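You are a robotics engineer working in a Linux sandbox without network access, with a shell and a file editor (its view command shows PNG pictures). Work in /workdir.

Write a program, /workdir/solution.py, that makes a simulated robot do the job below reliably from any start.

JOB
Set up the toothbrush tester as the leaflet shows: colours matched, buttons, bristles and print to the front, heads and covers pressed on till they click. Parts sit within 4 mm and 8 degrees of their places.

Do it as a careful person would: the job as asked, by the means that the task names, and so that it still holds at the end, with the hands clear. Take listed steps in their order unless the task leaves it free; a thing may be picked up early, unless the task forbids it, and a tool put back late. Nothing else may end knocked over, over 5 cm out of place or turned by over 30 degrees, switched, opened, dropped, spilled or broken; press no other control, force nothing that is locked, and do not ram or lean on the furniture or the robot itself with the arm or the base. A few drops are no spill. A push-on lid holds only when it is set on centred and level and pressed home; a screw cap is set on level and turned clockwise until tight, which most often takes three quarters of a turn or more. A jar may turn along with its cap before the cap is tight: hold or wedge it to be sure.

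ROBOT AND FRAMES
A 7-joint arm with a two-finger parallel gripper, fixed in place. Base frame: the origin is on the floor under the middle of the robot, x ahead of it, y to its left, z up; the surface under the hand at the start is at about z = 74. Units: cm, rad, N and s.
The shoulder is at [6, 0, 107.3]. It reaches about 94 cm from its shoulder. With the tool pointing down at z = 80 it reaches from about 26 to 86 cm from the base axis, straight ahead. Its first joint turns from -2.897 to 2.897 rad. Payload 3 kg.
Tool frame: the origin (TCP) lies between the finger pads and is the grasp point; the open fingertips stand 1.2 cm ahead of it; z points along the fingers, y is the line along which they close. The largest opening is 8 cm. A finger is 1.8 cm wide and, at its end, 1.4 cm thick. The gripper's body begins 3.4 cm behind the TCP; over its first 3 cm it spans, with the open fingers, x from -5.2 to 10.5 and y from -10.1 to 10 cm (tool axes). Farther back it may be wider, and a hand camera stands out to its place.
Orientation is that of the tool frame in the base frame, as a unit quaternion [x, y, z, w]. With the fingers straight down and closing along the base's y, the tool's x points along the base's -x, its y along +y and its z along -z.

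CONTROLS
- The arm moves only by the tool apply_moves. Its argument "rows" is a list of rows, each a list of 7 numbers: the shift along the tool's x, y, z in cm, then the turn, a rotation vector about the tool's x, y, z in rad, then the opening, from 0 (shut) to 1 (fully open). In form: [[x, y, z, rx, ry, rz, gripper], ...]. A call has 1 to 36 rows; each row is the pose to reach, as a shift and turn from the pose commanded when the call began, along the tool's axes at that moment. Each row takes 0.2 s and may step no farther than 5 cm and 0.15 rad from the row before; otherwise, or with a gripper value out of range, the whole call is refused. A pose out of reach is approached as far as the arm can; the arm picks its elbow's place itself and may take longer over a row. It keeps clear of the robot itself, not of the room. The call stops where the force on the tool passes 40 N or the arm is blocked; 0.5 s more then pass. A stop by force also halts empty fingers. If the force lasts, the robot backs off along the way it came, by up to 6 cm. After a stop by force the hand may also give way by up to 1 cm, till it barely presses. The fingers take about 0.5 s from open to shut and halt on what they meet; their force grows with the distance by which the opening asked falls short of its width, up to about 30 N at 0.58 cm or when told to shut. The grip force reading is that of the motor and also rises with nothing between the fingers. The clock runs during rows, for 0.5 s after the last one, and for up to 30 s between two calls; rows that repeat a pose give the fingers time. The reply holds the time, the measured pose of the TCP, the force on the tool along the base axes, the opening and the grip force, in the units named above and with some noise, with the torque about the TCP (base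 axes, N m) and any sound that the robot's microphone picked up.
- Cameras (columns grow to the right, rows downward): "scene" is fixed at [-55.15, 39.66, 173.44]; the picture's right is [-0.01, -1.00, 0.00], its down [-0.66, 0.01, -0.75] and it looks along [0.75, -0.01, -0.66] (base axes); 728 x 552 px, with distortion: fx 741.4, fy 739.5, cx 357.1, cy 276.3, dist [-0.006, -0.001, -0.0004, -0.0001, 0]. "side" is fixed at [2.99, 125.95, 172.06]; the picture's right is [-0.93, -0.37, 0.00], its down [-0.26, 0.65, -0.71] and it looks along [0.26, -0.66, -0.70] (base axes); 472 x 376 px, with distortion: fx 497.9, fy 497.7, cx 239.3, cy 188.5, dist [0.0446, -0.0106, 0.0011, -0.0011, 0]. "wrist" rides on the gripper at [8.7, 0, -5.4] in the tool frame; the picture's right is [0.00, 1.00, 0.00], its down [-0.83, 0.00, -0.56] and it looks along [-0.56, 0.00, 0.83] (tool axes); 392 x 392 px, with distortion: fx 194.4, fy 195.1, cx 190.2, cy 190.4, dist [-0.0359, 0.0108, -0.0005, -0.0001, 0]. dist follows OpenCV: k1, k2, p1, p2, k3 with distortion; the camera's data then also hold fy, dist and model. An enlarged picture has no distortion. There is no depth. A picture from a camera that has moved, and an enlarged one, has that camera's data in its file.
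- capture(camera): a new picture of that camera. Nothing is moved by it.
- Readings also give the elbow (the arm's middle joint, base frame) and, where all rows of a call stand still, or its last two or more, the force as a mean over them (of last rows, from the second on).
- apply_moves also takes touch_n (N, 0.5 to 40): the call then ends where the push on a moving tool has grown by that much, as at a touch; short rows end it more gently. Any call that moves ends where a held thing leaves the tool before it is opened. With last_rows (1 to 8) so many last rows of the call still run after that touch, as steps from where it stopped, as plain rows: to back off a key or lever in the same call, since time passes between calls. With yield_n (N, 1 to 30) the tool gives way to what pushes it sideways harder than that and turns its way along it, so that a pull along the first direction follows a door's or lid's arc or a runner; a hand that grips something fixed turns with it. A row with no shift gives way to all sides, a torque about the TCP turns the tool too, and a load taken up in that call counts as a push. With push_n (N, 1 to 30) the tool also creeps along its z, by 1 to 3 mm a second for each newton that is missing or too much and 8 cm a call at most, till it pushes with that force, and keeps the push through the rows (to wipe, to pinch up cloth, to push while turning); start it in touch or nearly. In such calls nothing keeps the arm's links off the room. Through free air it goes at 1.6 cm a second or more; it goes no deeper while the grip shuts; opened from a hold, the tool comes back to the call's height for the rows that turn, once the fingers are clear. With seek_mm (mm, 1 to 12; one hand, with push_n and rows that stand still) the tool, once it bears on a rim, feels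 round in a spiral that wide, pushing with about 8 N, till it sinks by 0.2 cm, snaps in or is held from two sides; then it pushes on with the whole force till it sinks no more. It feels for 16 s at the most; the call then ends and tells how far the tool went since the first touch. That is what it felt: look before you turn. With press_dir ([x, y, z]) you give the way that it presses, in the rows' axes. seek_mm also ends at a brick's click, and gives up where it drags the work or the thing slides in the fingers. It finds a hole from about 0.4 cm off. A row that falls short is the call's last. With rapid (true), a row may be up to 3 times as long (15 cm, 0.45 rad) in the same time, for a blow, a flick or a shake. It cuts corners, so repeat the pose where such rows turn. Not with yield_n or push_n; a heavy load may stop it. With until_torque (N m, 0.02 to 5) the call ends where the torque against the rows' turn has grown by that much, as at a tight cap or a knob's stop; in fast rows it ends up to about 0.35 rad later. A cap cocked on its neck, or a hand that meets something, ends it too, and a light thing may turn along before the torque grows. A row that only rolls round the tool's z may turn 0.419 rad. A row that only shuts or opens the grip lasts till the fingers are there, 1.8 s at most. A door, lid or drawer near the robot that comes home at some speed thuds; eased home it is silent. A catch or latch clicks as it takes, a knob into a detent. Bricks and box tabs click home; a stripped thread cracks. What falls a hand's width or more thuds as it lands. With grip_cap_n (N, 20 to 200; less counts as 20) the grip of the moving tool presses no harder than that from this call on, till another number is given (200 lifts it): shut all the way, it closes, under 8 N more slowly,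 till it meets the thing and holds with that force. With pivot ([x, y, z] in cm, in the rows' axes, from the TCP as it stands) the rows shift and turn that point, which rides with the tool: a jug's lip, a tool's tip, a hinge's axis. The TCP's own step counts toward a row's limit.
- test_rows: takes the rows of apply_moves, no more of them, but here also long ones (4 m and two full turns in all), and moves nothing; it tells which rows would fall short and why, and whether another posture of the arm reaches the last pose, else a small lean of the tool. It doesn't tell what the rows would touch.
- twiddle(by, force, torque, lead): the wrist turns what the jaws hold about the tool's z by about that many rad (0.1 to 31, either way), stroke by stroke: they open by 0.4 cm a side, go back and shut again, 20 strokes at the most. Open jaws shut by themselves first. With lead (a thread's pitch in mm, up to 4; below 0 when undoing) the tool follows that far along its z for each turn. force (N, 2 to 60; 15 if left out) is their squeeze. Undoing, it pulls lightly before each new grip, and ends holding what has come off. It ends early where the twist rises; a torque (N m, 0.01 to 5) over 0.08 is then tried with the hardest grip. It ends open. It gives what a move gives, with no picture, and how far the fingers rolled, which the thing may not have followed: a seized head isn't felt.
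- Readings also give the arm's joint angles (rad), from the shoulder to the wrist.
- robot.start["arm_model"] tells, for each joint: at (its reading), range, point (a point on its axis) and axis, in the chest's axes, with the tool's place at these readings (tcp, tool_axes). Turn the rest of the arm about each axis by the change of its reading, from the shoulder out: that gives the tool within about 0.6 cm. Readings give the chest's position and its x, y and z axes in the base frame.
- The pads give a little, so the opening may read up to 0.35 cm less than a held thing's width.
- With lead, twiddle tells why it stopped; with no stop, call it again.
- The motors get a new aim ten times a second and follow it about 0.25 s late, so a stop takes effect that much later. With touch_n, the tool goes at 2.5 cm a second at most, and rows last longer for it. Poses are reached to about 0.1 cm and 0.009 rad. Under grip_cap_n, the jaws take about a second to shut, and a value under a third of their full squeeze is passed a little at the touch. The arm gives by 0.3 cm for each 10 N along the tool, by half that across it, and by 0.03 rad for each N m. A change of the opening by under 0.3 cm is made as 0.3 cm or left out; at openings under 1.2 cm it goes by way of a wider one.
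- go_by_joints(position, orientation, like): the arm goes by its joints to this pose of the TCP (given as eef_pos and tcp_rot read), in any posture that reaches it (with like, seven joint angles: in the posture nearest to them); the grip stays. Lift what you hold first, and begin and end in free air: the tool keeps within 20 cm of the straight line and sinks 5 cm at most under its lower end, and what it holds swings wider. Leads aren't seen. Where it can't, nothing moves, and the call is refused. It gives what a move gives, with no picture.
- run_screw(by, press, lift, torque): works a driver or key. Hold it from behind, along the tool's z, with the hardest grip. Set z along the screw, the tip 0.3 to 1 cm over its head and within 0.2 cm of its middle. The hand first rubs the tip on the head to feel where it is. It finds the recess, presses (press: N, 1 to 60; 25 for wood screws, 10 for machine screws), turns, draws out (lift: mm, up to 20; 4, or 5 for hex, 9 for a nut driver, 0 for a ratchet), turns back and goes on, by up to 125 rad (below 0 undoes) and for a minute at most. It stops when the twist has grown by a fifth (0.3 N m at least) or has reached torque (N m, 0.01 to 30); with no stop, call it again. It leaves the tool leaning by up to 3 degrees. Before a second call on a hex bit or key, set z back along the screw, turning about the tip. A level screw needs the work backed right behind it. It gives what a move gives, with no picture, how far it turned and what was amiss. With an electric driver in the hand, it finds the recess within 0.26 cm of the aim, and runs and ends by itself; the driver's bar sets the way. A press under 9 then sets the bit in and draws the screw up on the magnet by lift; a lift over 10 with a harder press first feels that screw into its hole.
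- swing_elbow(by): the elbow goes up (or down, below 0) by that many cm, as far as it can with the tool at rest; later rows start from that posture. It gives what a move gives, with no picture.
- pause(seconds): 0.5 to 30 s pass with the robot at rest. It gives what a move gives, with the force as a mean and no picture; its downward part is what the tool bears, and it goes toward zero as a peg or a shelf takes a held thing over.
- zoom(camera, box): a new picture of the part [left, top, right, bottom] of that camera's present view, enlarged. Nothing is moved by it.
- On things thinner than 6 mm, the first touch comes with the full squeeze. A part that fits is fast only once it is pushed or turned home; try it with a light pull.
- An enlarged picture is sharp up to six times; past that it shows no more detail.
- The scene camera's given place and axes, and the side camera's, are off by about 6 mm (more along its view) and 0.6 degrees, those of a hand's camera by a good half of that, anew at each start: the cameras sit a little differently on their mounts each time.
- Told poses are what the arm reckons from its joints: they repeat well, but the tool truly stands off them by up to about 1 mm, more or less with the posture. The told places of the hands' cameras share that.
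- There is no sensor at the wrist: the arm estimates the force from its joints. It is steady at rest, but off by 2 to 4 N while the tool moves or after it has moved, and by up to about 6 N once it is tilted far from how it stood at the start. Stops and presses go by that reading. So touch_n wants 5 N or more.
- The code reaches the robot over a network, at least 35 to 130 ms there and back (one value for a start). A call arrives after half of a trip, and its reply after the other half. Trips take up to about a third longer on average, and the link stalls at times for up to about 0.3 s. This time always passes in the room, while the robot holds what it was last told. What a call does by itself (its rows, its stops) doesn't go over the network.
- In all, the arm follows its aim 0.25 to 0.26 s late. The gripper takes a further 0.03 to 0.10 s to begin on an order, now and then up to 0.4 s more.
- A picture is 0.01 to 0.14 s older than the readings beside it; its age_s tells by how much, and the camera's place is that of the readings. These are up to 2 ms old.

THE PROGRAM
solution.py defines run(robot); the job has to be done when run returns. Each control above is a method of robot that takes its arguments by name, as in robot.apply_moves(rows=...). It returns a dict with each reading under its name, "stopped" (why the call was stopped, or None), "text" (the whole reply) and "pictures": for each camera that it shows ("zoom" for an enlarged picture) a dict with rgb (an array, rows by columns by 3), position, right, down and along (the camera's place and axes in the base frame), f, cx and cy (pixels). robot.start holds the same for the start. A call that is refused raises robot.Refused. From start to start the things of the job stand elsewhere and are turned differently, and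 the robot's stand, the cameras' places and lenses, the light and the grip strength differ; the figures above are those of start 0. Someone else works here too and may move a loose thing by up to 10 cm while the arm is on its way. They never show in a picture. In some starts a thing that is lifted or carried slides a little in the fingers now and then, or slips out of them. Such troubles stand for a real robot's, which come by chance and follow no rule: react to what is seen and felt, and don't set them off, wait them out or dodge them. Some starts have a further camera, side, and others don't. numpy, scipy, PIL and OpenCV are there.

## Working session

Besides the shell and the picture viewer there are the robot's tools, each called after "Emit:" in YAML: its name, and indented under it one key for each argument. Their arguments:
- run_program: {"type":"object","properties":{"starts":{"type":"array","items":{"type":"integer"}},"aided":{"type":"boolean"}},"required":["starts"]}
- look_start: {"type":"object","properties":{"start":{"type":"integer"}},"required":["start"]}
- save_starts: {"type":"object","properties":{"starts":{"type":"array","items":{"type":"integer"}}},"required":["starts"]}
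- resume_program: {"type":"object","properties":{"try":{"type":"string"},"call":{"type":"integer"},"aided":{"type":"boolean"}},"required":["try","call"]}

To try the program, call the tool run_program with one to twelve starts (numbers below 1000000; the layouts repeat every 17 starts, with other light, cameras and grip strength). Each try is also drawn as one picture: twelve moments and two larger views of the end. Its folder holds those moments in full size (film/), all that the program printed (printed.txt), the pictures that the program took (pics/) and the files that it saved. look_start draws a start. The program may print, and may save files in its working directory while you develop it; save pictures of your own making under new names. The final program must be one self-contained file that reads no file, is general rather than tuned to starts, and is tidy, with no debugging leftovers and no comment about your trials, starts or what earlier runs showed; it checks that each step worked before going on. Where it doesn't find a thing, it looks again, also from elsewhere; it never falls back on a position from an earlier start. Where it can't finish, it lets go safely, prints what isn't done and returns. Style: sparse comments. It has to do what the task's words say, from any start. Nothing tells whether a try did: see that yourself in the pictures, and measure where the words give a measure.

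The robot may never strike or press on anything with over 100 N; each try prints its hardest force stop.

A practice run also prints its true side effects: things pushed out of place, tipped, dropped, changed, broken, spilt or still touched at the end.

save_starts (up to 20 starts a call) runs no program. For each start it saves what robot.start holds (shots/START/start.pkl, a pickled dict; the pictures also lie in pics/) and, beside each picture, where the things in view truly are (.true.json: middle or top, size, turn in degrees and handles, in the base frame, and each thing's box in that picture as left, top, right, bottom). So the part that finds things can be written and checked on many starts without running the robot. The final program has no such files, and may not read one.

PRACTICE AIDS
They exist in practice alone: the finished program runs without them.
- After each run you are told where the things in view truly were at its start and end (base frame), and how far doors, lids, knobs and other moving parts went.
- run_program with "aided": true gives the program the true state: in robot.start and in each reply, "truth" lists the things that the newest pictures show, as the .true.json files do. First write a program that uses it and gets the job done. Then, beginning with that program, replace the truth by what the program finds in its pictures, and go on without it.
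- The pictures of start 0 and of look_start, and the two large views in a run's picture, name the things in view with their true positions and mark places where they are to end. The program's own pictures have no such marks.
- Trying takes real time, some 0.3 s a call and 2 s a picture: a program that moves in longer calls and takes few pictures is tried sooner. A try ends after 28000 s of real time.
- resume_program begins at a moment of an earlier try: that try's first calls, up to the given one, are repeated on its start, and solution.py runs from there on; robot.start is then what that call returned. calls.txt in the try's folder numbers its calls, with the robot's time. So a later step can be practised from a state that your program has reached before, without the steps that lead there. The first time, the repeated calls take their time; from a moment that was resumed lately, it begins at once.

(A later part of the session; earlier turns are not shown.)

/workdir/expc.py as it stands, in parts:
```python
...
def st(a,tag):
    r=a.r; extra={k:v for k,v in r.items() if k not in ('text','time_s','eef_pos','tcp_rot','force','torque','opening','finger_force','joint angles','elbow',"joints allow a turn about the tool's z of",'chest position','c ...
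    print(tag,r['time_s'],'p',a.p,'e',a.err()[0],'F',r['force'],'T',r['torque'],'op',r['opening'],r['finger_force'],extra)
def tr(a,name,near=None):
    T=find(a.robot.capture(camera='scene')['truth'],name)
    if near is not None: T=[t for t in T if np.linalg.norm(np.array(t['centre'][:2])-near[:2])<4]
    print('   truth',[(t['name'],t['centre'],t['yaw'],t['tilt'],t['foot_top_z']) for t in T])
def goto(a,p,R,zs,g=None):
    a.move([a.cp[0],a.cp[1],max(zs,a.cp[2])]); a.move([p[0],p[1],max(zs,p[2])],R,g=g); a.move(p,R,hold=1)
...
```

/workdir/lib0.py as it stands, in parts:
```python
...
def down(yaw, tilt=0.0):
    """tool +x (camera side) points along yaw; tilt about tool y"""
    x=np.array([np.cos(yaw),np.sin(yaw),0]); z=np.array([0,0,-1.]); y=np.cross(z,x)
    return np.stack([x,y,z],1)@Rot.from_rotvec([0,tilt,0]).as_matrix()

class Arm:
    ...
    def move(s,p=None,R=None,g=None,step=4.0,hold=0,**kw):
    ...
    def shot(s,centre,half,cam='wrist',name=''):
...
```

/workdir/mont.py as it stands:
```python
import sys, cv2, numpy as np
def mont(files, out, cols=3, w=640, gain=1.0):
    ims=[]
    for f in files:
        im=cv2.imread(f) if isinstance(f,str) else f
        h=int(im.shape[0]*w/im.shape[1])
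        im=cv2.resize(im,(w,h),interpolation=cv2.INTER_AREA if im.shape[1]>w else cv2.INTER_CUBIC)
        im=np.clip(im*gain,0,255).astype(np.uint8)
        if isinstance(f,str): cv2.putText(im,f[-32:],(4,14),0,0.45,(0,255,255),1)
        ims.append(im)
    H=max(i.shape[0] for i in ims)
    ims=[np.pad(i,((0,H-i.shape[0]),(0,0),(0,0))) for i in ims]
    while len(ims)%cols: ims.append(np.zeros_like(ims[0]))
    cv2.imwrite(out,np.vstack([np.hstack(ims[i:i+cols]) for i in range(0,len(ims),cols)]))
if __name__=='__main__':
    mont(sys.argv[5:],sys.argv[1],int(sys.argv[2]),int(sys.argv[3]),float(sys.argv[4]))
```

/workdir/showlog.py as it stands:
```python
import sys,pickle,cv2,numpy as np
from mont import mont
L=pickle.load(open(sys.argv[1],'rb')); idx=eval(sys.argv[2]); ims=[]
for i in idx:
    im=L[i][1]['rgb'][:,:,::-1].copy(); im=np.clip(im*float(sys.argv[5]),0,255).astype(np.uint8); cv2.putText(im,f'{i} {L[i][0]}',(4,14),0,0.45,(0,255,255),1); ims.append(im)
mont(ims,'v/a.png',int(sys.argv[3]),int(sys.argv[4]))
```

```bash
cd /workdir; d=$(ls -d runs/*|tail -1); cut -c1-230 $d/out.txt | grep -v -E "^(eef|tcp|force|torque|open|finger|joint|elbow|chest|time)"; python3 showlog.py $d/log.pkl "range(len(L))" 6 320 1.6
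```

```text
at 5.3 p [27.13 28.42 76.15] e [ 0.03 -0.03 -0.05] F [0.7, -2.0, 1.2] T [0.28, 0.18, -0.05] op 6.01 0.1 {}
grip 6.7 p [27.11 28.43 76.16] e [ 0.01 -0.02 -0.04] F [0.7, -1.9, 1.0] T [0.27, 0.18, -0.09] op 3.92 30.0 {}
lift 8.0 p [27.04 28.41 81.18] e [-0.06 -0.04 -0.02] F [-1.1, -0.4, -1.2] T [0.1, 0.01, -0.14] op 3.92 30.0 {}
above 13.1 p [39.05 39.15 80.17] e [-0.001  0.049 -0.03 ] F [-1.4, -1.8, 0.5] T [0.3, -0.17, -0.1] op 3.92 30.0 {}
dn 15.5 p [39.07 39.13 79.41] e [0.019 0.029 0.01 ] F [-1.0, -1.8, 0.3] T [0.25, -0.02, -0.12] op 3.92 29.4 {}
dn 16.9 p [39.09 39.12 79.17] e [ 0.039  0.019 -0.03 ] F [-0.8, -2.0, -0.2] T [0.26, 0.0, -0.15] op 3.92 29.8 {}
dn 18.3 p [39.06 39.12 78.97] e [ 0.009  0.019 -0.03 ] F [-0.8, -2.2, 0.2] T [0.36, 0.03, -0.17] op 3.92 29.6 {}
dn 19.7 p [39.06 39.12 78.72] e [ 0.009  0.019 -0.08 ] F [-0.4, -2.3, 0.6] T [0.43, 0.01, -0.2] op 3.92 30.0 {}
dn 20.9 p [39.06 39.11 78.56] e [ 0.009  0.009 -0.04 ] F [-0.7, -2.1, 0.8] T [0.39, -0.03, -0.14] op 3.92 29.9 {}
dn 22.3 p [39.09 39.14 78.47] e [0.039 0.039 0.07 ] F [-0.9, -2.3, 3.3] T [0.36, -0.07, -0.14] op 3.92 30.3 {}
dn 23.7 p [39.12 39.17 78.46] e [0.069 0.069 0.26 ] F [-1.7, -4.2, 7.9] T [0.52, -0.01, -0.18] op 3.92 30.3 {}
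STOP time_s: 25.2
stopped in row 4: the force on the tool changed by as much as was asked; the commanded pose now lies on the row's line, as far along as the tool got
dn 25.2 p [39.1  39.17 78.46] e [0. 0. 0.] F [0.0, -2.2, 1.4] T [0.36, 0.0, -0.1] op 3.92 29.8 {'stopped': "stopped in row 4: the force on the tool changed by as much as was asked; the commanded pose now lies on the row's line, as
   truth [('brush cradle', [39.1, 39.1, 77.9], -45.0, 0, [76.3, 79.5])]
   truth [('brush cradle', [39.1, 39.1, 77.9], -45.0, 0, [76.3, 79.5])]
at 32.6 p [21.52 49.6  86.56] e [-0.04  0.02  0.  ] F [0.1, -3.0, 1.1] T [0.32, 0.15, -0.07] op 4.82 0.0 {}
grip 34.1 p [21.51 49.53 86.57] e [-0.05 -0.05  0.01] F [0.2, -1.9, 1.0] T [0.29, 0.19, -0.05] op 2.3 30.0 {}
lift 35.6 p [21.55 49.56 90.55] e [-0.01 -0.02 -0.01] F [-0.7, -2.3, -1.5] T [0.32, 0.06, -0.06] op 2.3 30.1 {}
   truth [('pink toothbrush handle', [21.6, 49.6, 90.0], -41.0, 0, [82.6, 97.4])]
above 40.3 p [39.04 39.12 92.54] e [-0.011  0.019 -0.02 ] F [-0.8, -3.0, -1.6] T [0.33, 0.09, -0.08] op 2.3 30.1 {}
dn 42.8 p [39.07 39.1  91.73] e [ 0.019 -0.001 -0.03 ] F [-1.4, -2.7, -0.5] T [0.25, -0.05, -0.02] op 2.3 30.1 {}
dn 44.2 p [39.09 39.12 91.55] e [ 0.039  0.019 -0.01 ] F [-1.5, -2.4, -0.1] T [0.27, -0.09, 0.0] op 2.3 30.1 {}
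dn 45.5 p [39.08 39.13 91.32] e [ 0.029  0.029 -0.04 ] F [-1.1, -2.0, -0.2] T [0.22, -0.03, 0.0] op 2.3 30.3 {}
dn 46.9 p [39.05 39.14 91.17] e [-0.001  0.039  0.01 ] F [-1.3, -2.2, 0.9] T [0.24, 0.07, 0.01] op 2.3 29.8 {}
dn 48.1 p [39.07 39.11 90.93] e [ 0.019  0.009 -0.03 ] F [-1.3, -2.3, -0.2] T [0.32, 0.02, 0.0] op 2.3 30.5 {}
dn 49.5 p [39.05 39.12 90.76] e [-0.001  0.019  0.   ] F [-1.3, -2.4, -0.1] T [0.31, 0.02, -0.03] op 2.3 30.2 {}
dn 50.9 p [39.07 39.11 90.56] e [0.019 0.009 0.   ] F [-1.2, -2.3, 0.2] T [0.31, 0.0, -0.02] op 2.3 29.7 {}
dn 52.3 p [39.07 39.14 90.44] e [0.019 0.039 0.08 ] F [-1.1, -2.7, 3.8] T [0.35, 0.04, -0.01] op 2.3 30.0 {}
dn 53.7 p [39.11 39.16 90.44] e [0.059 0.059 0.28 ] F [-1.6, -3.6, 8.3] T [0.3, 0.12, -0.02] op 2.3 29.6 {}
   truth [('pink toothbrush handle', [39.2, 39.2, 85.9], -45.0, 0, [78.5, 93.3])]
   truth [('pink toothbrush handle', [39.2, 39.1, 85.9], -45.0, 0, [78.5, 93.3])]
at 62.3 p [50.04 19.92 80.04] e [ 0.01  0.06 -0.02] F [-0.2, -2.6, 0.9] T [0.37, 0.1, -0.1] op 3.2 0.0 {}
grip 63.8 p [50.04 19.92 80.04] e [ 0.01  0.06 -0.02] F [-0.3, -2.6, 0.8] T [0.38, 0.11, -0.11] op 0.83 29.5 {}
lift 65.2 p [50.04 19.9  80.44] e [ 0.01  0.04 -0.02] F [-0.1, -2.8, -0.3] T [0.36, 0.14, -0.12] op 0.83 30.2 {}
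lift 66.4 p [50.05 19.89 80.84] e [ 0.02  0.03 -0.02] F [-1.1, -2.0, 0.1] T [0.29, 0.09, -0.14] op 0.83 30.5 {}
lift 67.8 p [50.06 19.91 81.27] e [0.03 0.05 0.01] F [-0.7, -2.3, -0.3] T [0.29, 0.08, -0.17] op 0.83 30.1 {}
lift 69.0 p [50.03 19.94 81.61] e [ 0.    0.08 -0.05] F [-0.9, -2.1, 0.0] T [0.32, 0.08, -0.16] op 0.83 30.0 {}
lift 70.4 p [50.06 19.83 82.02] e [ 0.03 -0.03 -0.04] F [-0.4, -1.6, -0.2] T [0.17, 0.16, -0.05] op 0.83 30.4 {}
   truth [('pink brush head', [50.0, 19.8, 86.7], -44.0, 1, [83.2, 90.1])]
```

View /workdir/v/a.png

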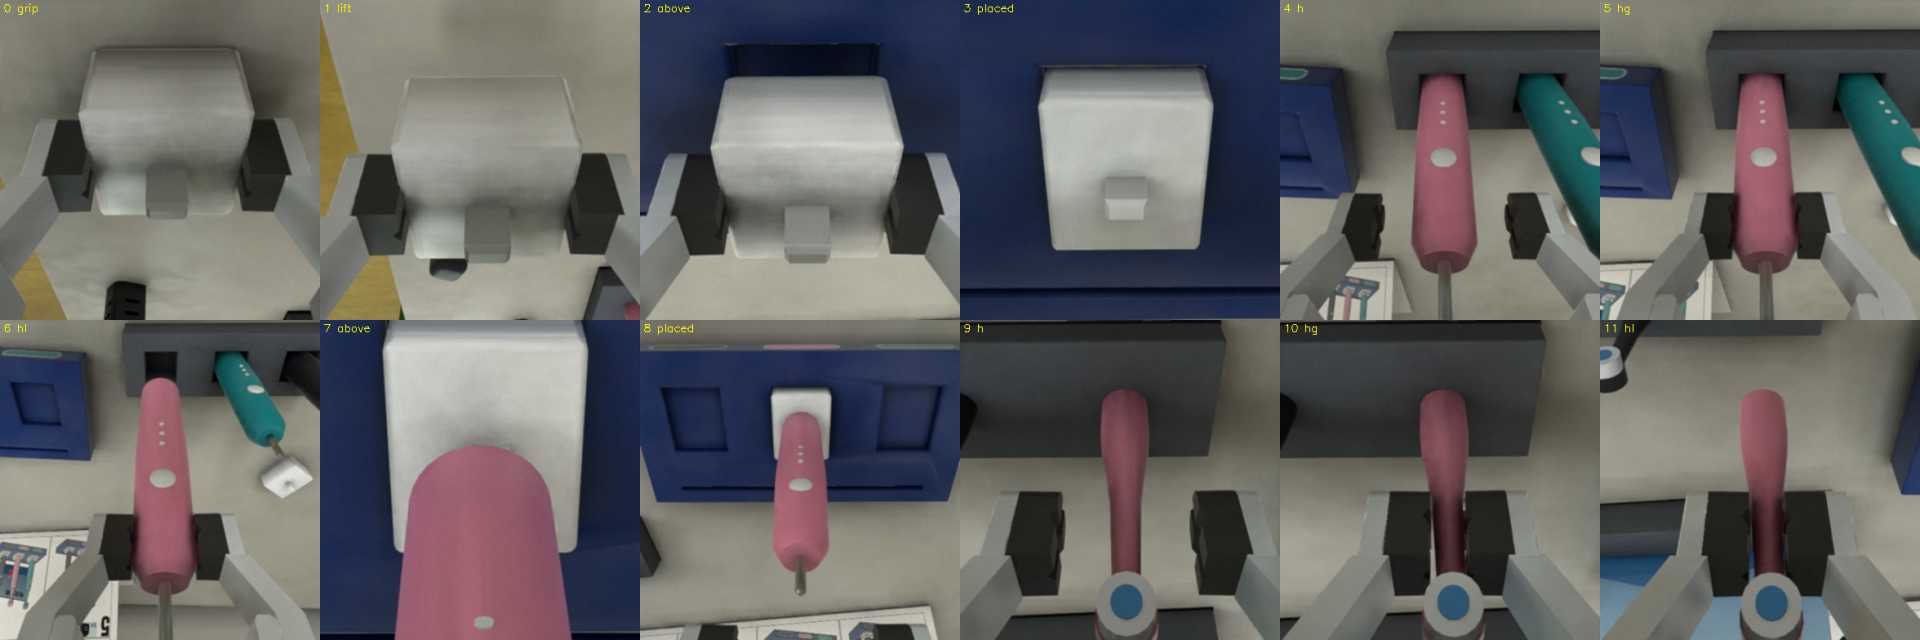

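```bash
cd /workdir; cat > exp.py <<'E'
CAMS=pickle.load(open('/workdir/shots/0/start.pkl','rb'))['pictures']
def under(a,depth,name):
    p0,R0=a.cp.copy(),a.cR.copy()
    p=np.array([35,62,125.]); a.move([p0[0],p0[1],110]); a.move([40,40,115],down(rad(-135)))
    z=CAMS['side']['position']-p; z/=np.linalg.norm(z); z=z+[0,0,-.2]; z/=np.linalg.norm(z); x=np.array([0,0,-1.]); x-=z*(x@z); x/=np.linalg.norm(x); R=np.stack([x,np.cross(z,x),z],1)
    a.move(p,R,hold=2); st(a,'under'); a.shot(a.p+depth*a.R[:,2],3,'side',name)
    a.move([40,40,115],down(rad(-135)))
@wrap
def run(a,robot):
    a.cams=CAMS; a.g=0
    a.shot(a.p,1.6,name='pads')
    under(a,4.9,'headunder')
    a.shot(a.p-1.5*Z,4,name='hl'); tr(a,'pink brush')
    t=P-1.2*v+Z*(19.3+4.9)+[.03,.03,0]
    goto(a,t+1*Z,down(rad(-135)),100); st(a,'above'); a.shot(a.p-5.5*Z,2,name='above');tr(a,'pink brush')
    for k in range(16):
        a.move(t+Z*(.2-.2*k),step=.1,hold=1); st(a,'dn')
        if a.r['stopped'] or a.r['force'][2]>30: break
    tr(a,'pink'); a.shot(a.p-2*Z,4,name='pressed')
    a.move(a.cp+[0,0,a.p[2]-a.cp[2]]); a.move(g=.4,hold=2); a.move(a.cp+6*Z); a.shot(t-5*Z,6,name='placed'); tr(a,'pink')
    c=np.array([62.6,8.25,75.6])
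    goto(a,c+3*Z,down(rad(-150)),102,g=.4); a.move(c,hold=1); st(a,'at')
    a.move(g=0,hold=2); st(a,'grip'); a.shot(c,2,name='grip')
    a.move(c+5*Z,hold=1); st(a,'lift'); a.shot(a.p,2,name='lift')
    under(a,1.6,'coverunder')
    t=P-1.5*v+Z*(17.5+6.9+1.65)+[.03,.03,0]
    goto(a,t+1*Z,down(rad(-135)),103); st(a,'above'); a.shot(a.p-2*Z,2.5,name='above');tr(a,'pink')
    for k in range(16):
        a.move(t+Z*(.2-.2*k),step=.1,hold=1); st(a,'dn')
        if a.r['stopped'] or a.r['force'][2]>22: break
    tr(a,'pink'); a.shot(a.p-1*Z,3,name='pressed')
    a.move(a.cp+[0,0,a.p[2]-a.cp[2]]); a.move(g=.4,hold=2); a.move(a.cp+6*Z); a.shot(t-5*Z,6,name='placed'); tr(a,'pink')
E
cat lib0.py expc.py exp.py > solution.py
```

```text
(no output)
```

Emit:
resume_program:
  try: "005_start0"
  call: 67
  aided: true

```text
start 0: the program ran to its end; ended at 148 s after 64 calls; force stops 1, the hardest at 43 N; side effects: none; picture: runs/006_start0/film.png
truly, at the start (base frame, cm): brush cradle middle [19.9, 72.7, 75.6], turned 100.0 degrees; teal toothbrush handle middle [16.9, 53.7, 82.0], turned -41.0 degrees; brush cradle middle [27.2, 28.5, 75.6], turned -135.0 degrees; pink toothbrush handle middle [21.6, 49.6, 82.0], turned -41.0 degrees; brush cradle middle [14.1, 39.4, 75.6], turned -120.0 degrees; black toothbrush handle middle [12.2, 57.8, 82.0], turned -41.0 degrees; back card middle [68.6, 30.7, 81.4], turned -39.0 degrees; teal brush head middle [58.0, 12.2, 78.7], turned -44.0 degrees; teal head cover middle [49.8, 9.8, 75.0], turned 73.0 degrees; pink brush head middle [50.0, 19.8, 78.7], turned -44.0 degrees; pink head cover middle [62.7, 8.3, 75.0], turned -60.0 degrees; black brush head middle [54.0, 16.0, 78.7], turned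 -44.0 degrees; black head cover middle [36.6, 16.0, 75.0], turned -72.0 degrees; head holder middle [54.1, 16.1, 75.3], turned -44.0 degrees; tester plinth middle [40.0, 40.0, 75.5], turned -45.0 degrees; poster holder middle [68.6, 30.7, 75.3], turned -39.0 degrees
truly, at the end (base frame, cm): brush cradle middle [19.9, 72.7, 75.6], turned 100.0 degrees; teal toothbrush handle middle [16.9, 53.7, 82.0], turned -41.0 degrees; brush cradle middle [39.2, 39.1, 77.9], turned -45.0 degrees; pink toothbrush handle middle [39.2, 39.1, 85.9], turned -45.0 degrees; brush cradle middle [14.1, 39.4, 75.6], turned -120.0 degrees; black toothbrush handle middle [12.2, 57.8, 82.0], turned -41.0 degrees; back card middle [68.6, 30.7, 81.4], turned -39.0 degrees; teal brush head middle [58.0, 12.2, 78.7], turned -47.0 degrees; teal head cover middle [49.8, 9.8, 75.0], turned 73.0 degrees; pink brush head middle [39.1, 39.0, 95.0], turned -44.0 degrees; pink head cover middle [40.9, 46.7, 77.9], turned 130.0 degrees; black brush head middle [54.0, 15.9, 78.7], turned -44.0 degrees; black head cover middle [36.6, 16.0, 75.0], turned -72.0 degrees; tester plinth middle [40.0, 40.0, 75.5], turned -45.0 degrees; handle holder middle [16.9, 53.7, 75.7], turned -41.0 degrees; head holder middle [54.1, 16.0, 75.3], turned -44.0 degrees
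```

```bash
cd /workdir; d=$(ls -d runs/*|tail -1); cut -c1-260 $d/out.txt | grep -v -E "^(eef|tcp|force|torque|open|finger|joint|elbow|chest|time)"; python3 showlog.py $d/log.pkl "range(len(L))" 5 384 1.6
```

```text
under 79.6 p [ 35.14  62.13 125.  ] e [0.14 0.13 0.  ] F [0.5, -3.8, 0.2] T [-0.23, 0.2, -0.07] op 0.83 29.9 {}
   truth [('pink brush head', [40.0, 39.9, 113.7], -44.0, 1, [110.2, 117.1])]
above 87.0 p [39.17 39.19 99.18] e [0.089 0.059 0.02 ] F [0.1, -2.6, 1.1] T [0.31, 0.02, -0.01] op 0.83 29.8 {}
   truth [('pink brush head', [39.1, 39.1, 97.8], -44.0, 1, [94.3, 101.3])]
dn 89.6 p [39.11 39.22 98.38] e [0.029 0.089 0.02 ] F [-0.6, -3.3, 1.0] T [0.47, -0.05, 0.0] op 0.83 30.2 {}
dn 91.0 p [39.11 39.2  98.16] e [0.029 0.069 0.   ] F [-0.9, -2.9, 1.0] T [0.41, -0.06, 0.04] op 0.83 30.0 {}
dn 92.3 p [39.13 39.2  97.96] e [0.049 0.069 0.   ] F [-0.7, -2.5, 1.2] T [0.38, -0.08, 0.03] op 0.83 29.5 {}
dn 93.7 p [39.1  39.2  97.74] e [ 0.019  0.069 -0.02 ] F [-0.4, -2.9, 0.8] T [0.47, -0.08, 0.02] op 0.83 29.7 {}
dn 95.0 p [39.14 39.17 97.65] e [0.059 0.039 0.09 ] F [-0.4, -2.0, 2.5] T [0.42, -0.06, 0.0] op 0.83 30.3 {}
dn 96.3 p [39.13 39.22 97.52] e [0.049 0.089 0.16 ] F [-0.8, -2.6, 5.2] T [0.43, -0.07, -0.01] op 0.83 29.9 {}
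dn 97.7 p [39.19 39.2  97.44] e [0.109 0.069 0.28 ] F [-1.0, -2.7, 7.1] T [0.45, -0.01, 0.02] op 0.83 30.3 {}
dn 99.1 p [39.15 39.17 97.02] e [0.069 0.039 0.06 ] F [0.3, -2.6, 3.0] T [0.45, 0.13, 0.06] op 0.83 30.3 {}
dn 100.7 p [39.17 39.18 96.98] e [0.089 0.049 0.22 ] F [0.4, -2.6, 4.8] T [0.43, 0.14, 0.06] op 0.83 29.8 {}
dn 101.8 p [39.16 39.21 96.91] e [0.079 0.079 0.35 ] F [0.2, -2.8, 7.3] T [0.41, 0.16, 0.06] op 0.83 30.0 {}
dn 103.2 p [39.2  39.15 96.83] e [0.119 0.019 0.47 ] F [0.1, -2.5, 10.9] T [0.42, 0.17, 0.06] op 0.83 30.0 {}
dn 104.6 p [39.16 39.17 96.78] e [0.079 0.039 0.62 ] F [0.3, -2.4, 13.0] T [0.37, 0.17, 0.03] op 0.83 29.9 {}
dn 106.0 p [39.22 39.21 96.71] e [0.139 0.079 0.75 ] F [0.2, -2.4, 15.6] T [0.3, 0.24, -0.02] op 0.83 29.5 {}
dn 107.4 p [39.21 39.19 96.3 ] e [0.129 0.059 0.54 ] F [-0.3, -2.7, 12.0] T [0.41, 0.14, -0.06] op 0.83 29.8 {'heard': 'snap'}
dn 108.6 p [39.22 39.23 96.29] e [0.139 0.099 0.73 ] F [-0.2, -2.7, 14.7] T [0.44, 0.14, -0.03] op 0.83 30.2 {}
dn 110.0 p [39.26 39.26 96.29] e [0.179 0.129 0.93 ] F [-0.5, -3.2, 19.1] T [0.4, 0.15, 0.0] op 0.83 30.2 {}
   truth [('pink toothbrush handle', [39.2, 39.2, 85.9], -45.0, 1, [78.5, 93.3]), ('pink brush head', [39.2, 39.2, 94.9], -44.0, 1, [91.5, 98.4]), ('pink head cover', [62.7, 8.3, 75.0], -60.0, 0, [74.0, 76.1])]
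   truth [('pink toothbrush handle', [39.1, 39.1, 85.9], -45.0, 0, [78.5, 93.3]), ('pink brush head', [39.1, 39.0, 95.0], -44.0, 0, [91.5, 98.4]), ('pink head cover', [62.7, 8.3, 75.0], -60.0, 0, [74.0, 76.1])]
STOP time_s: 119.9
stops so far: 1, the hardest at 43 N
stopped in row 2: the force on the tool passed its limit at 43 N (the readings are from after the stop); the commanded pose is now the measured one
at 119.9 p [62.53  8.22 76.4 ] e [0. 0. 0.] F [-0.6, -1.8, 1.3] T [0.14, 0.05, -0.02] op 3.24 0.0 {'stopped': 'stopped in row 2: the force on the tool passed its limit at 43 N (the readings are from after the stop); the commanded pose is now the measured one',
grip 121.2 p [62.53  8.22 76.39] e [ 0.    0.   -0.01] F [-0.9, -1.7, 1.0] T [0.16, 0.02, -0.02] op 1.87 30.4 {'stops so far': '1, the hardest at 43 N'}
lift 122.5 p [62.59  8.2  80.59] e [-0.01 -0.05 -0.01] F [0.1, -1.9, 0.5] T [0.39, 0.14, -0.07] op 1.87 29.8 {'stops so far': '1, the hardest at 43 N'}
under 131.9 p [ 34.97  62.1  124.81] e [-0.03  0.1  -0.19] F [2.2, -2.7, 1.5] T [-0.25, 0.15, 0.15] op 1.87 29.8 {'stops so far': '1, the hardest at 43 N'}
above 139.2 p [ 38.83  39.04 100.87] e [-0.039  0.121 -0.14 ] F [0.9, -1.8, 0.3] T [0.29, 0.16, -0.09] op 1.87 30.0 {'stops so far': '1, the hardest at 43 N'}
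   truth [('pink toothbrush handle', [39.1, 39.1, 85.9], -45.0, 0, [78.5, 93.3]), ('pink brush head', [39.1, 39.0, 95.0], -44.0, 0, [91.5, 98.4]), ('pink head cover', [39.0, 39.2, 99.5], -45.0, 0, [98.5, 100.6])]
dn 141.7 p [ 38.89  39.09 100.79] e [0.021 0.171 0.58 ] F [0.0, -2.4, 14.6] T [0.14, 0.24, -0.08] op 1.87 29.9 {'stops so far': '1, the hardest at 43 N'}
dn 143.1 p [ 38.93  39.1  100.78] e [0.061 0.181 0.77 ] F [-0.6, -2.3, 18.2] T [0.09, 0.22, -0.07] op 1.87 30.0 {'stops so far': '1, the hardest at 43 N'}
dn 144.5 p [ 38.92  39.14 100.77] e [0.051 0.221 0.96 ] F [-0.8, -2.6, 22.2] T [0.06, 0.24, -0.07] op 1.87 29.9 {'stops so far': '1, the hardest at 43 N'}
   truth [('pink toothbrush handle', [39.2, 39.2, 85.9], -45.0, 1, [78.5, 93.3]), ('pink brush head', [39.2, 39.2, 94.9], -44.0, 1, [91.5, 98.4]), ('pink head cover', [39.1, 39.3, 99.4], -45.0, 1, [98.4, 100.5])]
   truth [('pink toothbrush handle', [39.2, 39.1, 85.9], -45.0, 0, [78.5, 93.3]), ('pink brush head', [39.1, 39.0, 95.0], -44.0, 0, [91.5, 98.4]), ('pink head cover', [40.9, 46.7, 77.9], 130.0, 90, [77.0, 78.9])]
```

View /workdir/v/a.png

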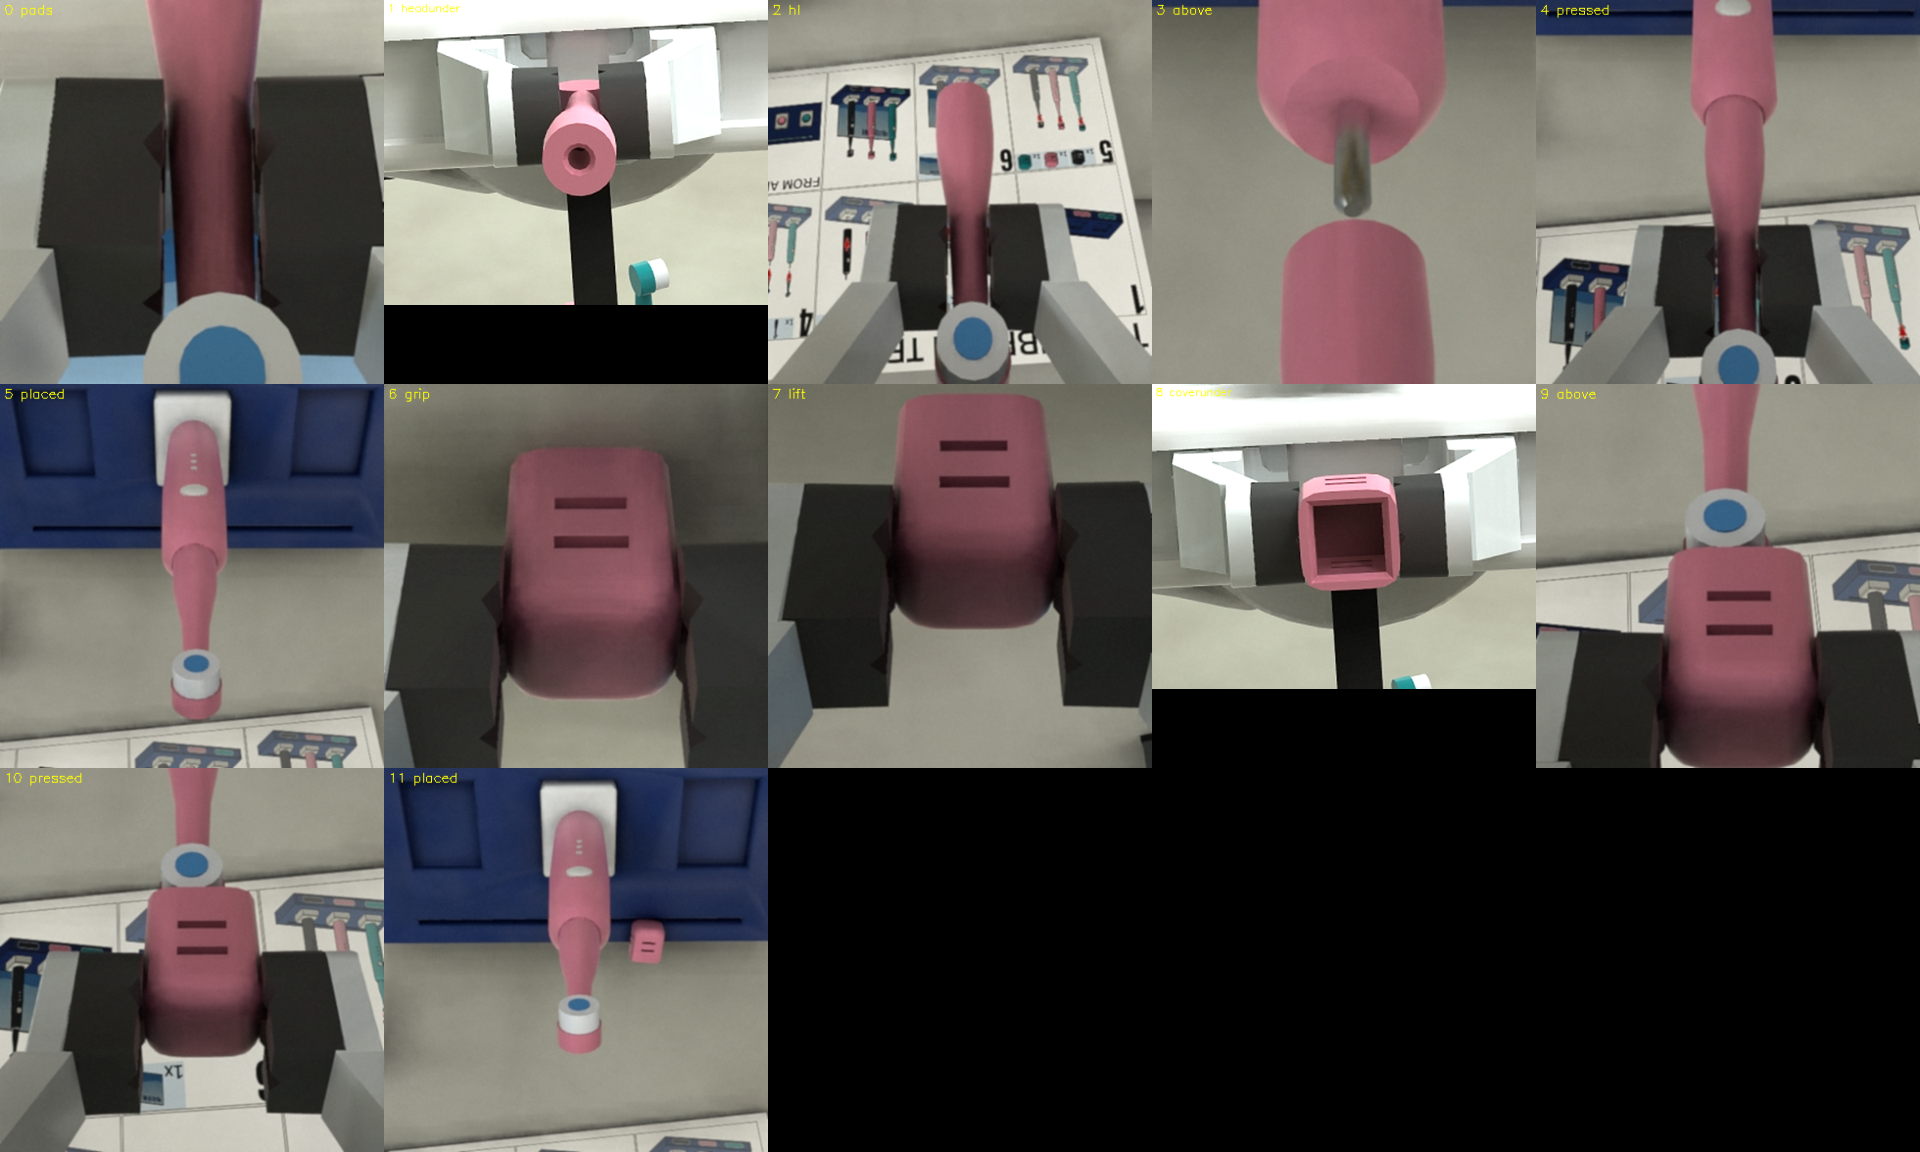

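```bash
cd /workdir; grep -n -E "zoom|capture" runs/006_start0/calls.txt | sed -n 14,40p | tr '\n' ';'; head -3 runs/006_start0/calls.txt; cat > exp.py <<'E'
CAMS=pickle.load(open('/workdir/shots/0/start.pkl','rb'))['pictures']
@wrap
def run(a,robot):
    a.cams=CAMS
    c=np.array([36.55,15.95,75.6])
    goto(a,c+3*Z,down(rad(-162)),104,g=.4); a.move(c,hold=1); st(a,'at')
    a.move(g=0,hold=2); st(a,'grip'); a.shot(c,2,name='grip')
    a.move(c+5*Z,hold=1); st(a,'lift'); a.shot(a.p,2,name='lift')
    t=P-1.5*v+Z*(17.5+6.9+1.65)
    goto(a,t+1*Z,down(rad(-135)),103); st(a,'above'); a.shot(a.p-2*Z,2.5,name='above');tr(a,'',t)
    for k in range(18):
        a.move(t+Z*(.2-.2*k),step=.1,hold=1); st(a,'dn')
        if a.r['stopped'] or a.r['force'][2]>25: break
    tr(a,'',t); a.shot(a.p-1*Z,3,name='pressed')
    a.move(a.cp+[0,0,a.p[2]-a.cp[2]]); a.move(g=.4,hold=2); a.move(a.cp+6*Z); a.shot(t-2*Z,3,name='placed'); tr(a,'',t)
    # hand shape
    for y in (-135,-45,45):
        a.move([30,50,112],down(rad(y if y<0 else -225)),g=1); a.shot(a.p+10*Z,17,'side','hand'); a.shot(a.p+10*Z,17,'scene','hand')
E
cat lib0.py expc.py exp.py > solution.py
```

```text
54:54 57.1 s capture;59:59 62.4 s zoom;61:61 63.8 s zoom;68:68 71.6 s zoom;72:72 79.7 s zoom;74:74 83.8 s zoom;75:75 83.8 s capture;79:79 87.1 s zoom;80:80 87.2 s capture;97:97 110.1 s capture;98:98 110.2 s zoom;102:102 113.4 s zoom;103:103 113.5 s capture;109:109 121.3 s zoom;111:111 122.6 s zoom;115:115 132.0 s zoom;120:120 139.3 s zoom;121:121 139.3 s capture;125:125 144.6 s capture;126:126 144.7 s zoom;130:130 148.2 s zoom;131:131 148.2 s capture;1 0.8 s apply_moves
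2 2.8 s apply_moves
3 4.3 s apply_moves
```

Emit:
resume_program:
  try: "006_start0"
  call: 103
  aided: true

```text
start 0: the program ran to its end; ended at 167 s after 47 calls; force stops 0; side effects: none; picture: runs/007_start0/film.png
truly, at the start (base frame, cm): brush cradle middle [19.9, 72.7, 75.6], turned 100.0 degrees; teal toothbrush handle middle [16.9, 53.7, 82.0], turned -41.0 degrees; brush cradle middle [27.2, 28.5, 75.6], turned -135.0 degrees; pink toothbrush handle middle [21.6, 49.6, 82.0], turned -41.0 degrees; brush cradle middle [14.1, 39.4, 75.6], turned -120.0 degrees; black toothbrush handle middle [12.2, 57.8, 82.0], turned -41.0 degrees; back card middle [68.6, 30.7, 81.4], turned -39.0 degrees; teal brush head middle [58.0, 12.2, 78.7], turned -44.0 degrees; teal head cover middle [49.8, 9.8, 75.0], turned 73.0 degrees; pink brush head middle [50.0, 19.8, 78.7], turned -44.0 degrees; pink head cover middle [62.7, 8.3, 75.0], turned -60.0 degrees; black brush head middle [54.0, 16.0, 78.7], turned -44.0 degrees; black head cover middle [36.6, 16.0, 75.0], turned -72.0 degrees; head holder middle [54.1, 16.1, 75.3], turned -44.0 degrees; tester plinth middle [40.0, 40.0, 75.5], turned -45.0 degrees; poster holder middle [68.6, 30.7, 75.3], turned -39.0 degrees
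truly, at the end (base frame, cm): brush cradle middle [19.9, 72.7, 75.6], turned 100.0 degrees; teal toothbrush handle middle [16.9, 53.7, 82.0], turned -41.0 degrees; brush cradle middle [39.2, 39.1, 77.9], turned -45.0 degrees; pink toothbrush handle middle [39.2, 39.1, 85.9], turned -45.0 degrees; brush cradle middle [14.1, 39.4, 75.6], turned -120.0 degrees; black toothbrush handle middle [12.2, 57.8, 82.0], turned -41.0 degrees; back card middle [68.6, 30.7, 81.4], turned -39.0 degrees; teal brush head middle [58.0, 12.2, 78.7], turned -44.0 degrees; teal head cover middle [49.8, 9.8, 75.0], turned 73.0 degrees; pink brush head middle [39.1, 39.1, 95.0], turned -44.0 degrees; pink head cover middle [62.7, 8.3, 75.0], turned -60.0 degrees; black brush head middle [54.0, 16.0, 78.7], turned -44.0 degrees; black head cover middle [39.0, 39.0, 97.6], turned -45.0 degrees; handle holder middle [16.9, 53.7, 75.7], turned -41.0 degrees; tester plinth middle [40.0, 40.0, 75.5], turned -45.0 degrees
```

```bash
cd /workdir; d=$(ls -d runs/*|tail -1); cut -c1-260 $d/out.txt | grep -v -E "^(eef|tcp|force|torque|open|finger|joint|elbow|chest|time)"; python3 showlog.py $d/log.pkl "[2,3,4,5,6,7,8,9,10]" 3 560 1.3
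```

```text
at 119.4 p [36.54 15.91 75.67] e [-0.01 -0.04  0.07] F [-0.6, -3.0, 0.8] T [0.35, -0.04, -0.04] op 3.24 0.1 {}
grip 120.8 p [36.54 15.91 75.67] e [-0.01 -0.04  0.07] F [-0.6, -2.8, 0.9] T [0.34, -0.05, -0.03] op 1.87 30.5 {}
lift 122.1 p [36.56 15.94 80.66] e [ 0.01 -0.01  0.06] F [-0.4, -1.8, -0.3] T [0.34, 0.09, -0.11] op 1.87 30.1 {}
above 126.9 p [ 38.8   38.92 101.04] e [-0.039  0.031  0.03 ] F [0.3, -1.9, 0.5] T [0.33, 0.14, -0.04] op 1.87 30.0 {}
   truth [('brush cradle', [39.2, 39.1, 77.9], -45.0, 0, [76.3, 79.5]), ('pink toothbrush handle', [39.1, 39.1, 85.9], -45.0, 0, [78.5, 93.3]), ('pink brush head', [39.1, 39.0, 95.0], -44.0, 0, [91.5, 98.4]), ('black head cover', [38.9, 39.0, 100.4], -45.0, 0,
dn 129.5 p [ 38.83  38.93 100.26] e [-0.009  0.041  0.05 ] F [0.1, -1.3, 0.5] T [0.3, 0.11, -0.05] op 1.87 29.8 {}
dn 130.8 p [ 38.8   38.94 100.03] e [-0.039  0.051  0.02 ] F [0.0, -1.0, 1.0] T [0.34, 0.14, -0.04] op 1.87 29.6 {}
dn 132.2 p [38.79 38.91 99.81] e [-0.049  0.021  0.   ] F [-0.1, -1.4, 1.0] T [0.28, 0.1, -0.03] op 1.87 30.0 {}
dn 133.6 p [38.8  38.9  99.66] e [-0.039  0.011  0.05 ] F [0.2, -1.4, 0.7] T [0.32, 0.12, -0.02] op 1.87 30.4 {}
dn 134.8 p [38.8  38.91 99.46] e [-0.039  0.021  0.05 ] F [0.2, -0.7, 0.8] T [0.31, 0.04, -0.05] op 1.87 29.9 {}
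dn 136.2 p [38.82 38.9  99.26] e [-0.019  0.011  0.05 ] F [0.0, -0.9, 1.0] T [0.28, -0.03, -0.04] op 1.87 30.2 {}
dn 137.6 p [38.82 38.91 99.06] e [-0.019  0.021  0.05 ] F [-0.3, -1.1, 1.2] T [0.3, 0.02, -0.03] op 1.87 30.2 {}
dn 139.0 p [38.83 38.91 98.82] e [-0.009  0.021  0.01 ] F [-0.6, -1.3, 1.6] T [0.29, 0.03, 0.01] op 1.87 30.1 {}
dn 140.4 p [38.8  38.87 98.64] e [-0.039 -0.019  0.03 ] F [-0.5, -1.2, 1.5] T [0.2, 0.05, 0.04] op 1.87 30.0 {}
dn 141.6 p [38.81 38.92 98.51] e [-0.029  0.031  0.1  ] F [-0.7, -1.0, 1.2] T [0.16, 0.05, 0.03] op 1.87 29.8 {}
dn 142.9 p [38.81 38.88 98.26] e [-0.029 -0.009  0.05 ] F [-0.6, -1.3, 1.1] T [0.19, 0.1, 0.06] op 1.87 29.7 {}
dn 144.3 p [38.84 38.91 98.23] e [0.001 0.021 0.22 ] F [-0.9, -1.7, 5.5] T [0.21, 0.09, 0.05] op 1.87 30.3 {}
dn 145.7 p [38.91 38.92 98.21] e [0.071 0.031 0.4  ] F [-1.4, -1.7, 9.4] T [0.2, 0.11, 0.06] op 1.87 30.2 {}
dn 147.1 p [38.94 38.96 98.21] e [0.101 0.071 0.6  ] F [-1.8, -2.3, 13.9] T [0.24, 0.1, 0.05] op 1.87 30.2 {}
dn 148.3 p [38.93 38.97 98.2 ] e [0.091 0.081 0.79 ] F [-1.9, -2.5, 17.9] T [0.24, 0.1, 0.05] op 1.87 29.9 {}
dn 149.7 p [38.97 39.03 98.2 ] e [0.131 0.141 0.99 ] F [-2.3, -2.9, 21.9] T [0.2, 0.13, 0.05] op 1.87 29.7 {}
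dn 151.1 p [39.   38.99 98.2 ] e [0.161 0.101 1.19 ] F [-2.4, -2.7, 24.1] T [0.17, 0.11, 0.04] op 1.87 29.9 {}
dn 152.4 p [39.01 39.05 98.2 ] e [0.171 0.161 1.39 ] F [-2.2, -2.9, 28.0] T [0.14, 0.13, 0.05] op 1.87 30.1 {}
   truth [('brush cradle', [39.2, 39.1, 77.9], -45.0, 0, [76.3, 79.5]), ('pink toothbrush handle', [39.2, 39.2, 85.9], -45.0, 1, [78.5, 93.3]), ('pink brush head', [39.2, 39.2, 94.9], -44.0, 0, [91.5, 98.4]), ('black head cover', [39.1, 39.1, 97.6], -45.0, 0, 
   truth [('brush cradle', [39.2, 39.1, 77.9], -45.0, 0, [76.3, 79.5]), ('pink toothbrush handle', [39.2, 39.1, 85.9], -45.0, 0, [78.5, 93.3]), ('pink brush head', [39.1, 39.1, 95.0], -44.0, 0, [91.5, 98.4]), ('black head cover', [39.0, 38.9, 97.6], -45.0, 4, 
```

View /workdir/v/a.png

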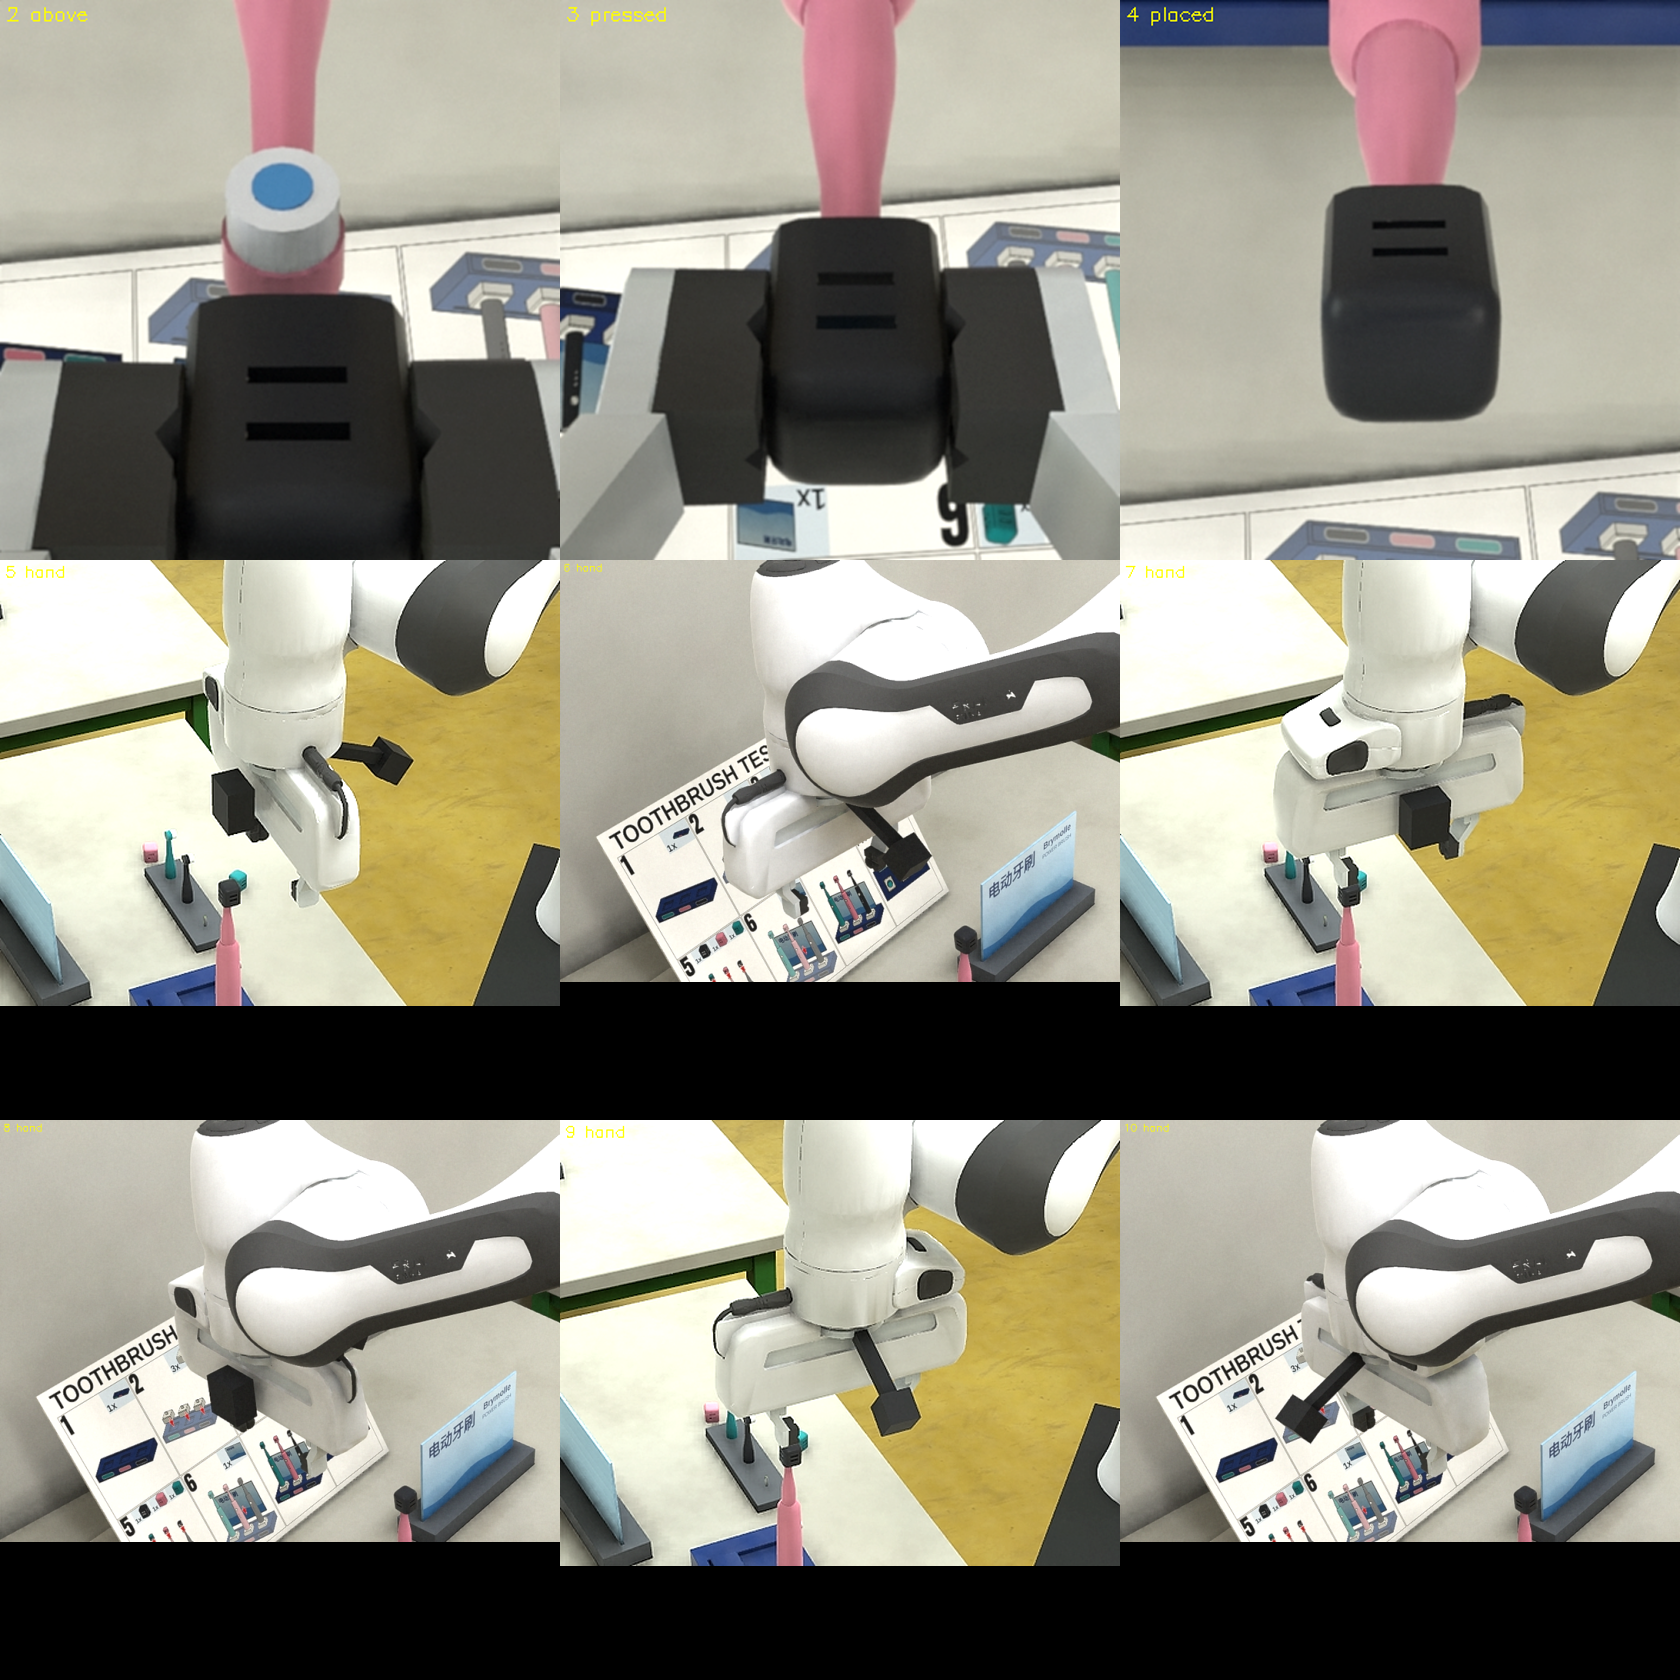

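```bash
cd /workdir; ls; ls runs; cat > exp.py <<'E'
CAMS=pickle.load(open('/workdir/shots/0/start.pkl','rb'))['pictures']
@wrap
def run(a,robot):
    a.cams=CAMS
    # tool x away from the teal head, tilted away from it
    c=np.array([62.62,8.27,75.7]); tl=-.3
    R=down(rad(-60),tl); print(R)
    goto(a,c-4*R[:,2],R,104,g=.4); a.move(c,hold=1,touch_n=8); st(a,'at')
    a.move(g=0,hold=2); st(a,'grip'); a.shot(c,2,name='grip'); tr(a,'pink head c')
    a.move(c-4*R[:,2]); a.move(a.cp+5*Z,hold=1); st(a,'lift'); a.shot(a.p,2,name='lift'); tr(a,'pink head c')
    t=P-1.5*v+Z*(17.5+6.9+1.74)+[.03,.03,0]
    goto(a,t+1*Z,down(rad(-135),tl),104); st(a,'above'); a.shot(a.p-2*Z,2.5,name='above');tr(a,'pink head c')
    for k in range(18):
        a.move(t+Z*(.2-.2*k),step=.1,hold=1); st(a,'dn')
        if a.r['stopped'] or a.r['force'][2]>22: break
    tr(a,'pink head c'); a.shot(a.p-1*Z,3,name='pressed')
    a.move(a.cp+[0,0,a.p[2]-a.cp[2]]); a.move(g=.4,hold=2); a.move(a.cp+6*Z); a.shot(t-2*Z,3,name='placed'); tr(a,'pink head c'); tr(a,'pink brush')
E
cat lib0.py expc.py exp.py > solution.py
```

```text
cal0.py
cal1.py
exp.py
expc.py
lib0.py
m0.npy
meas.py
meas2.py
mont.py
pics
runs
shots
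showlog.py
solution.py
start0
v
002_start0
003_start0
004_start0
005_start0
006_start0
007_start0
```

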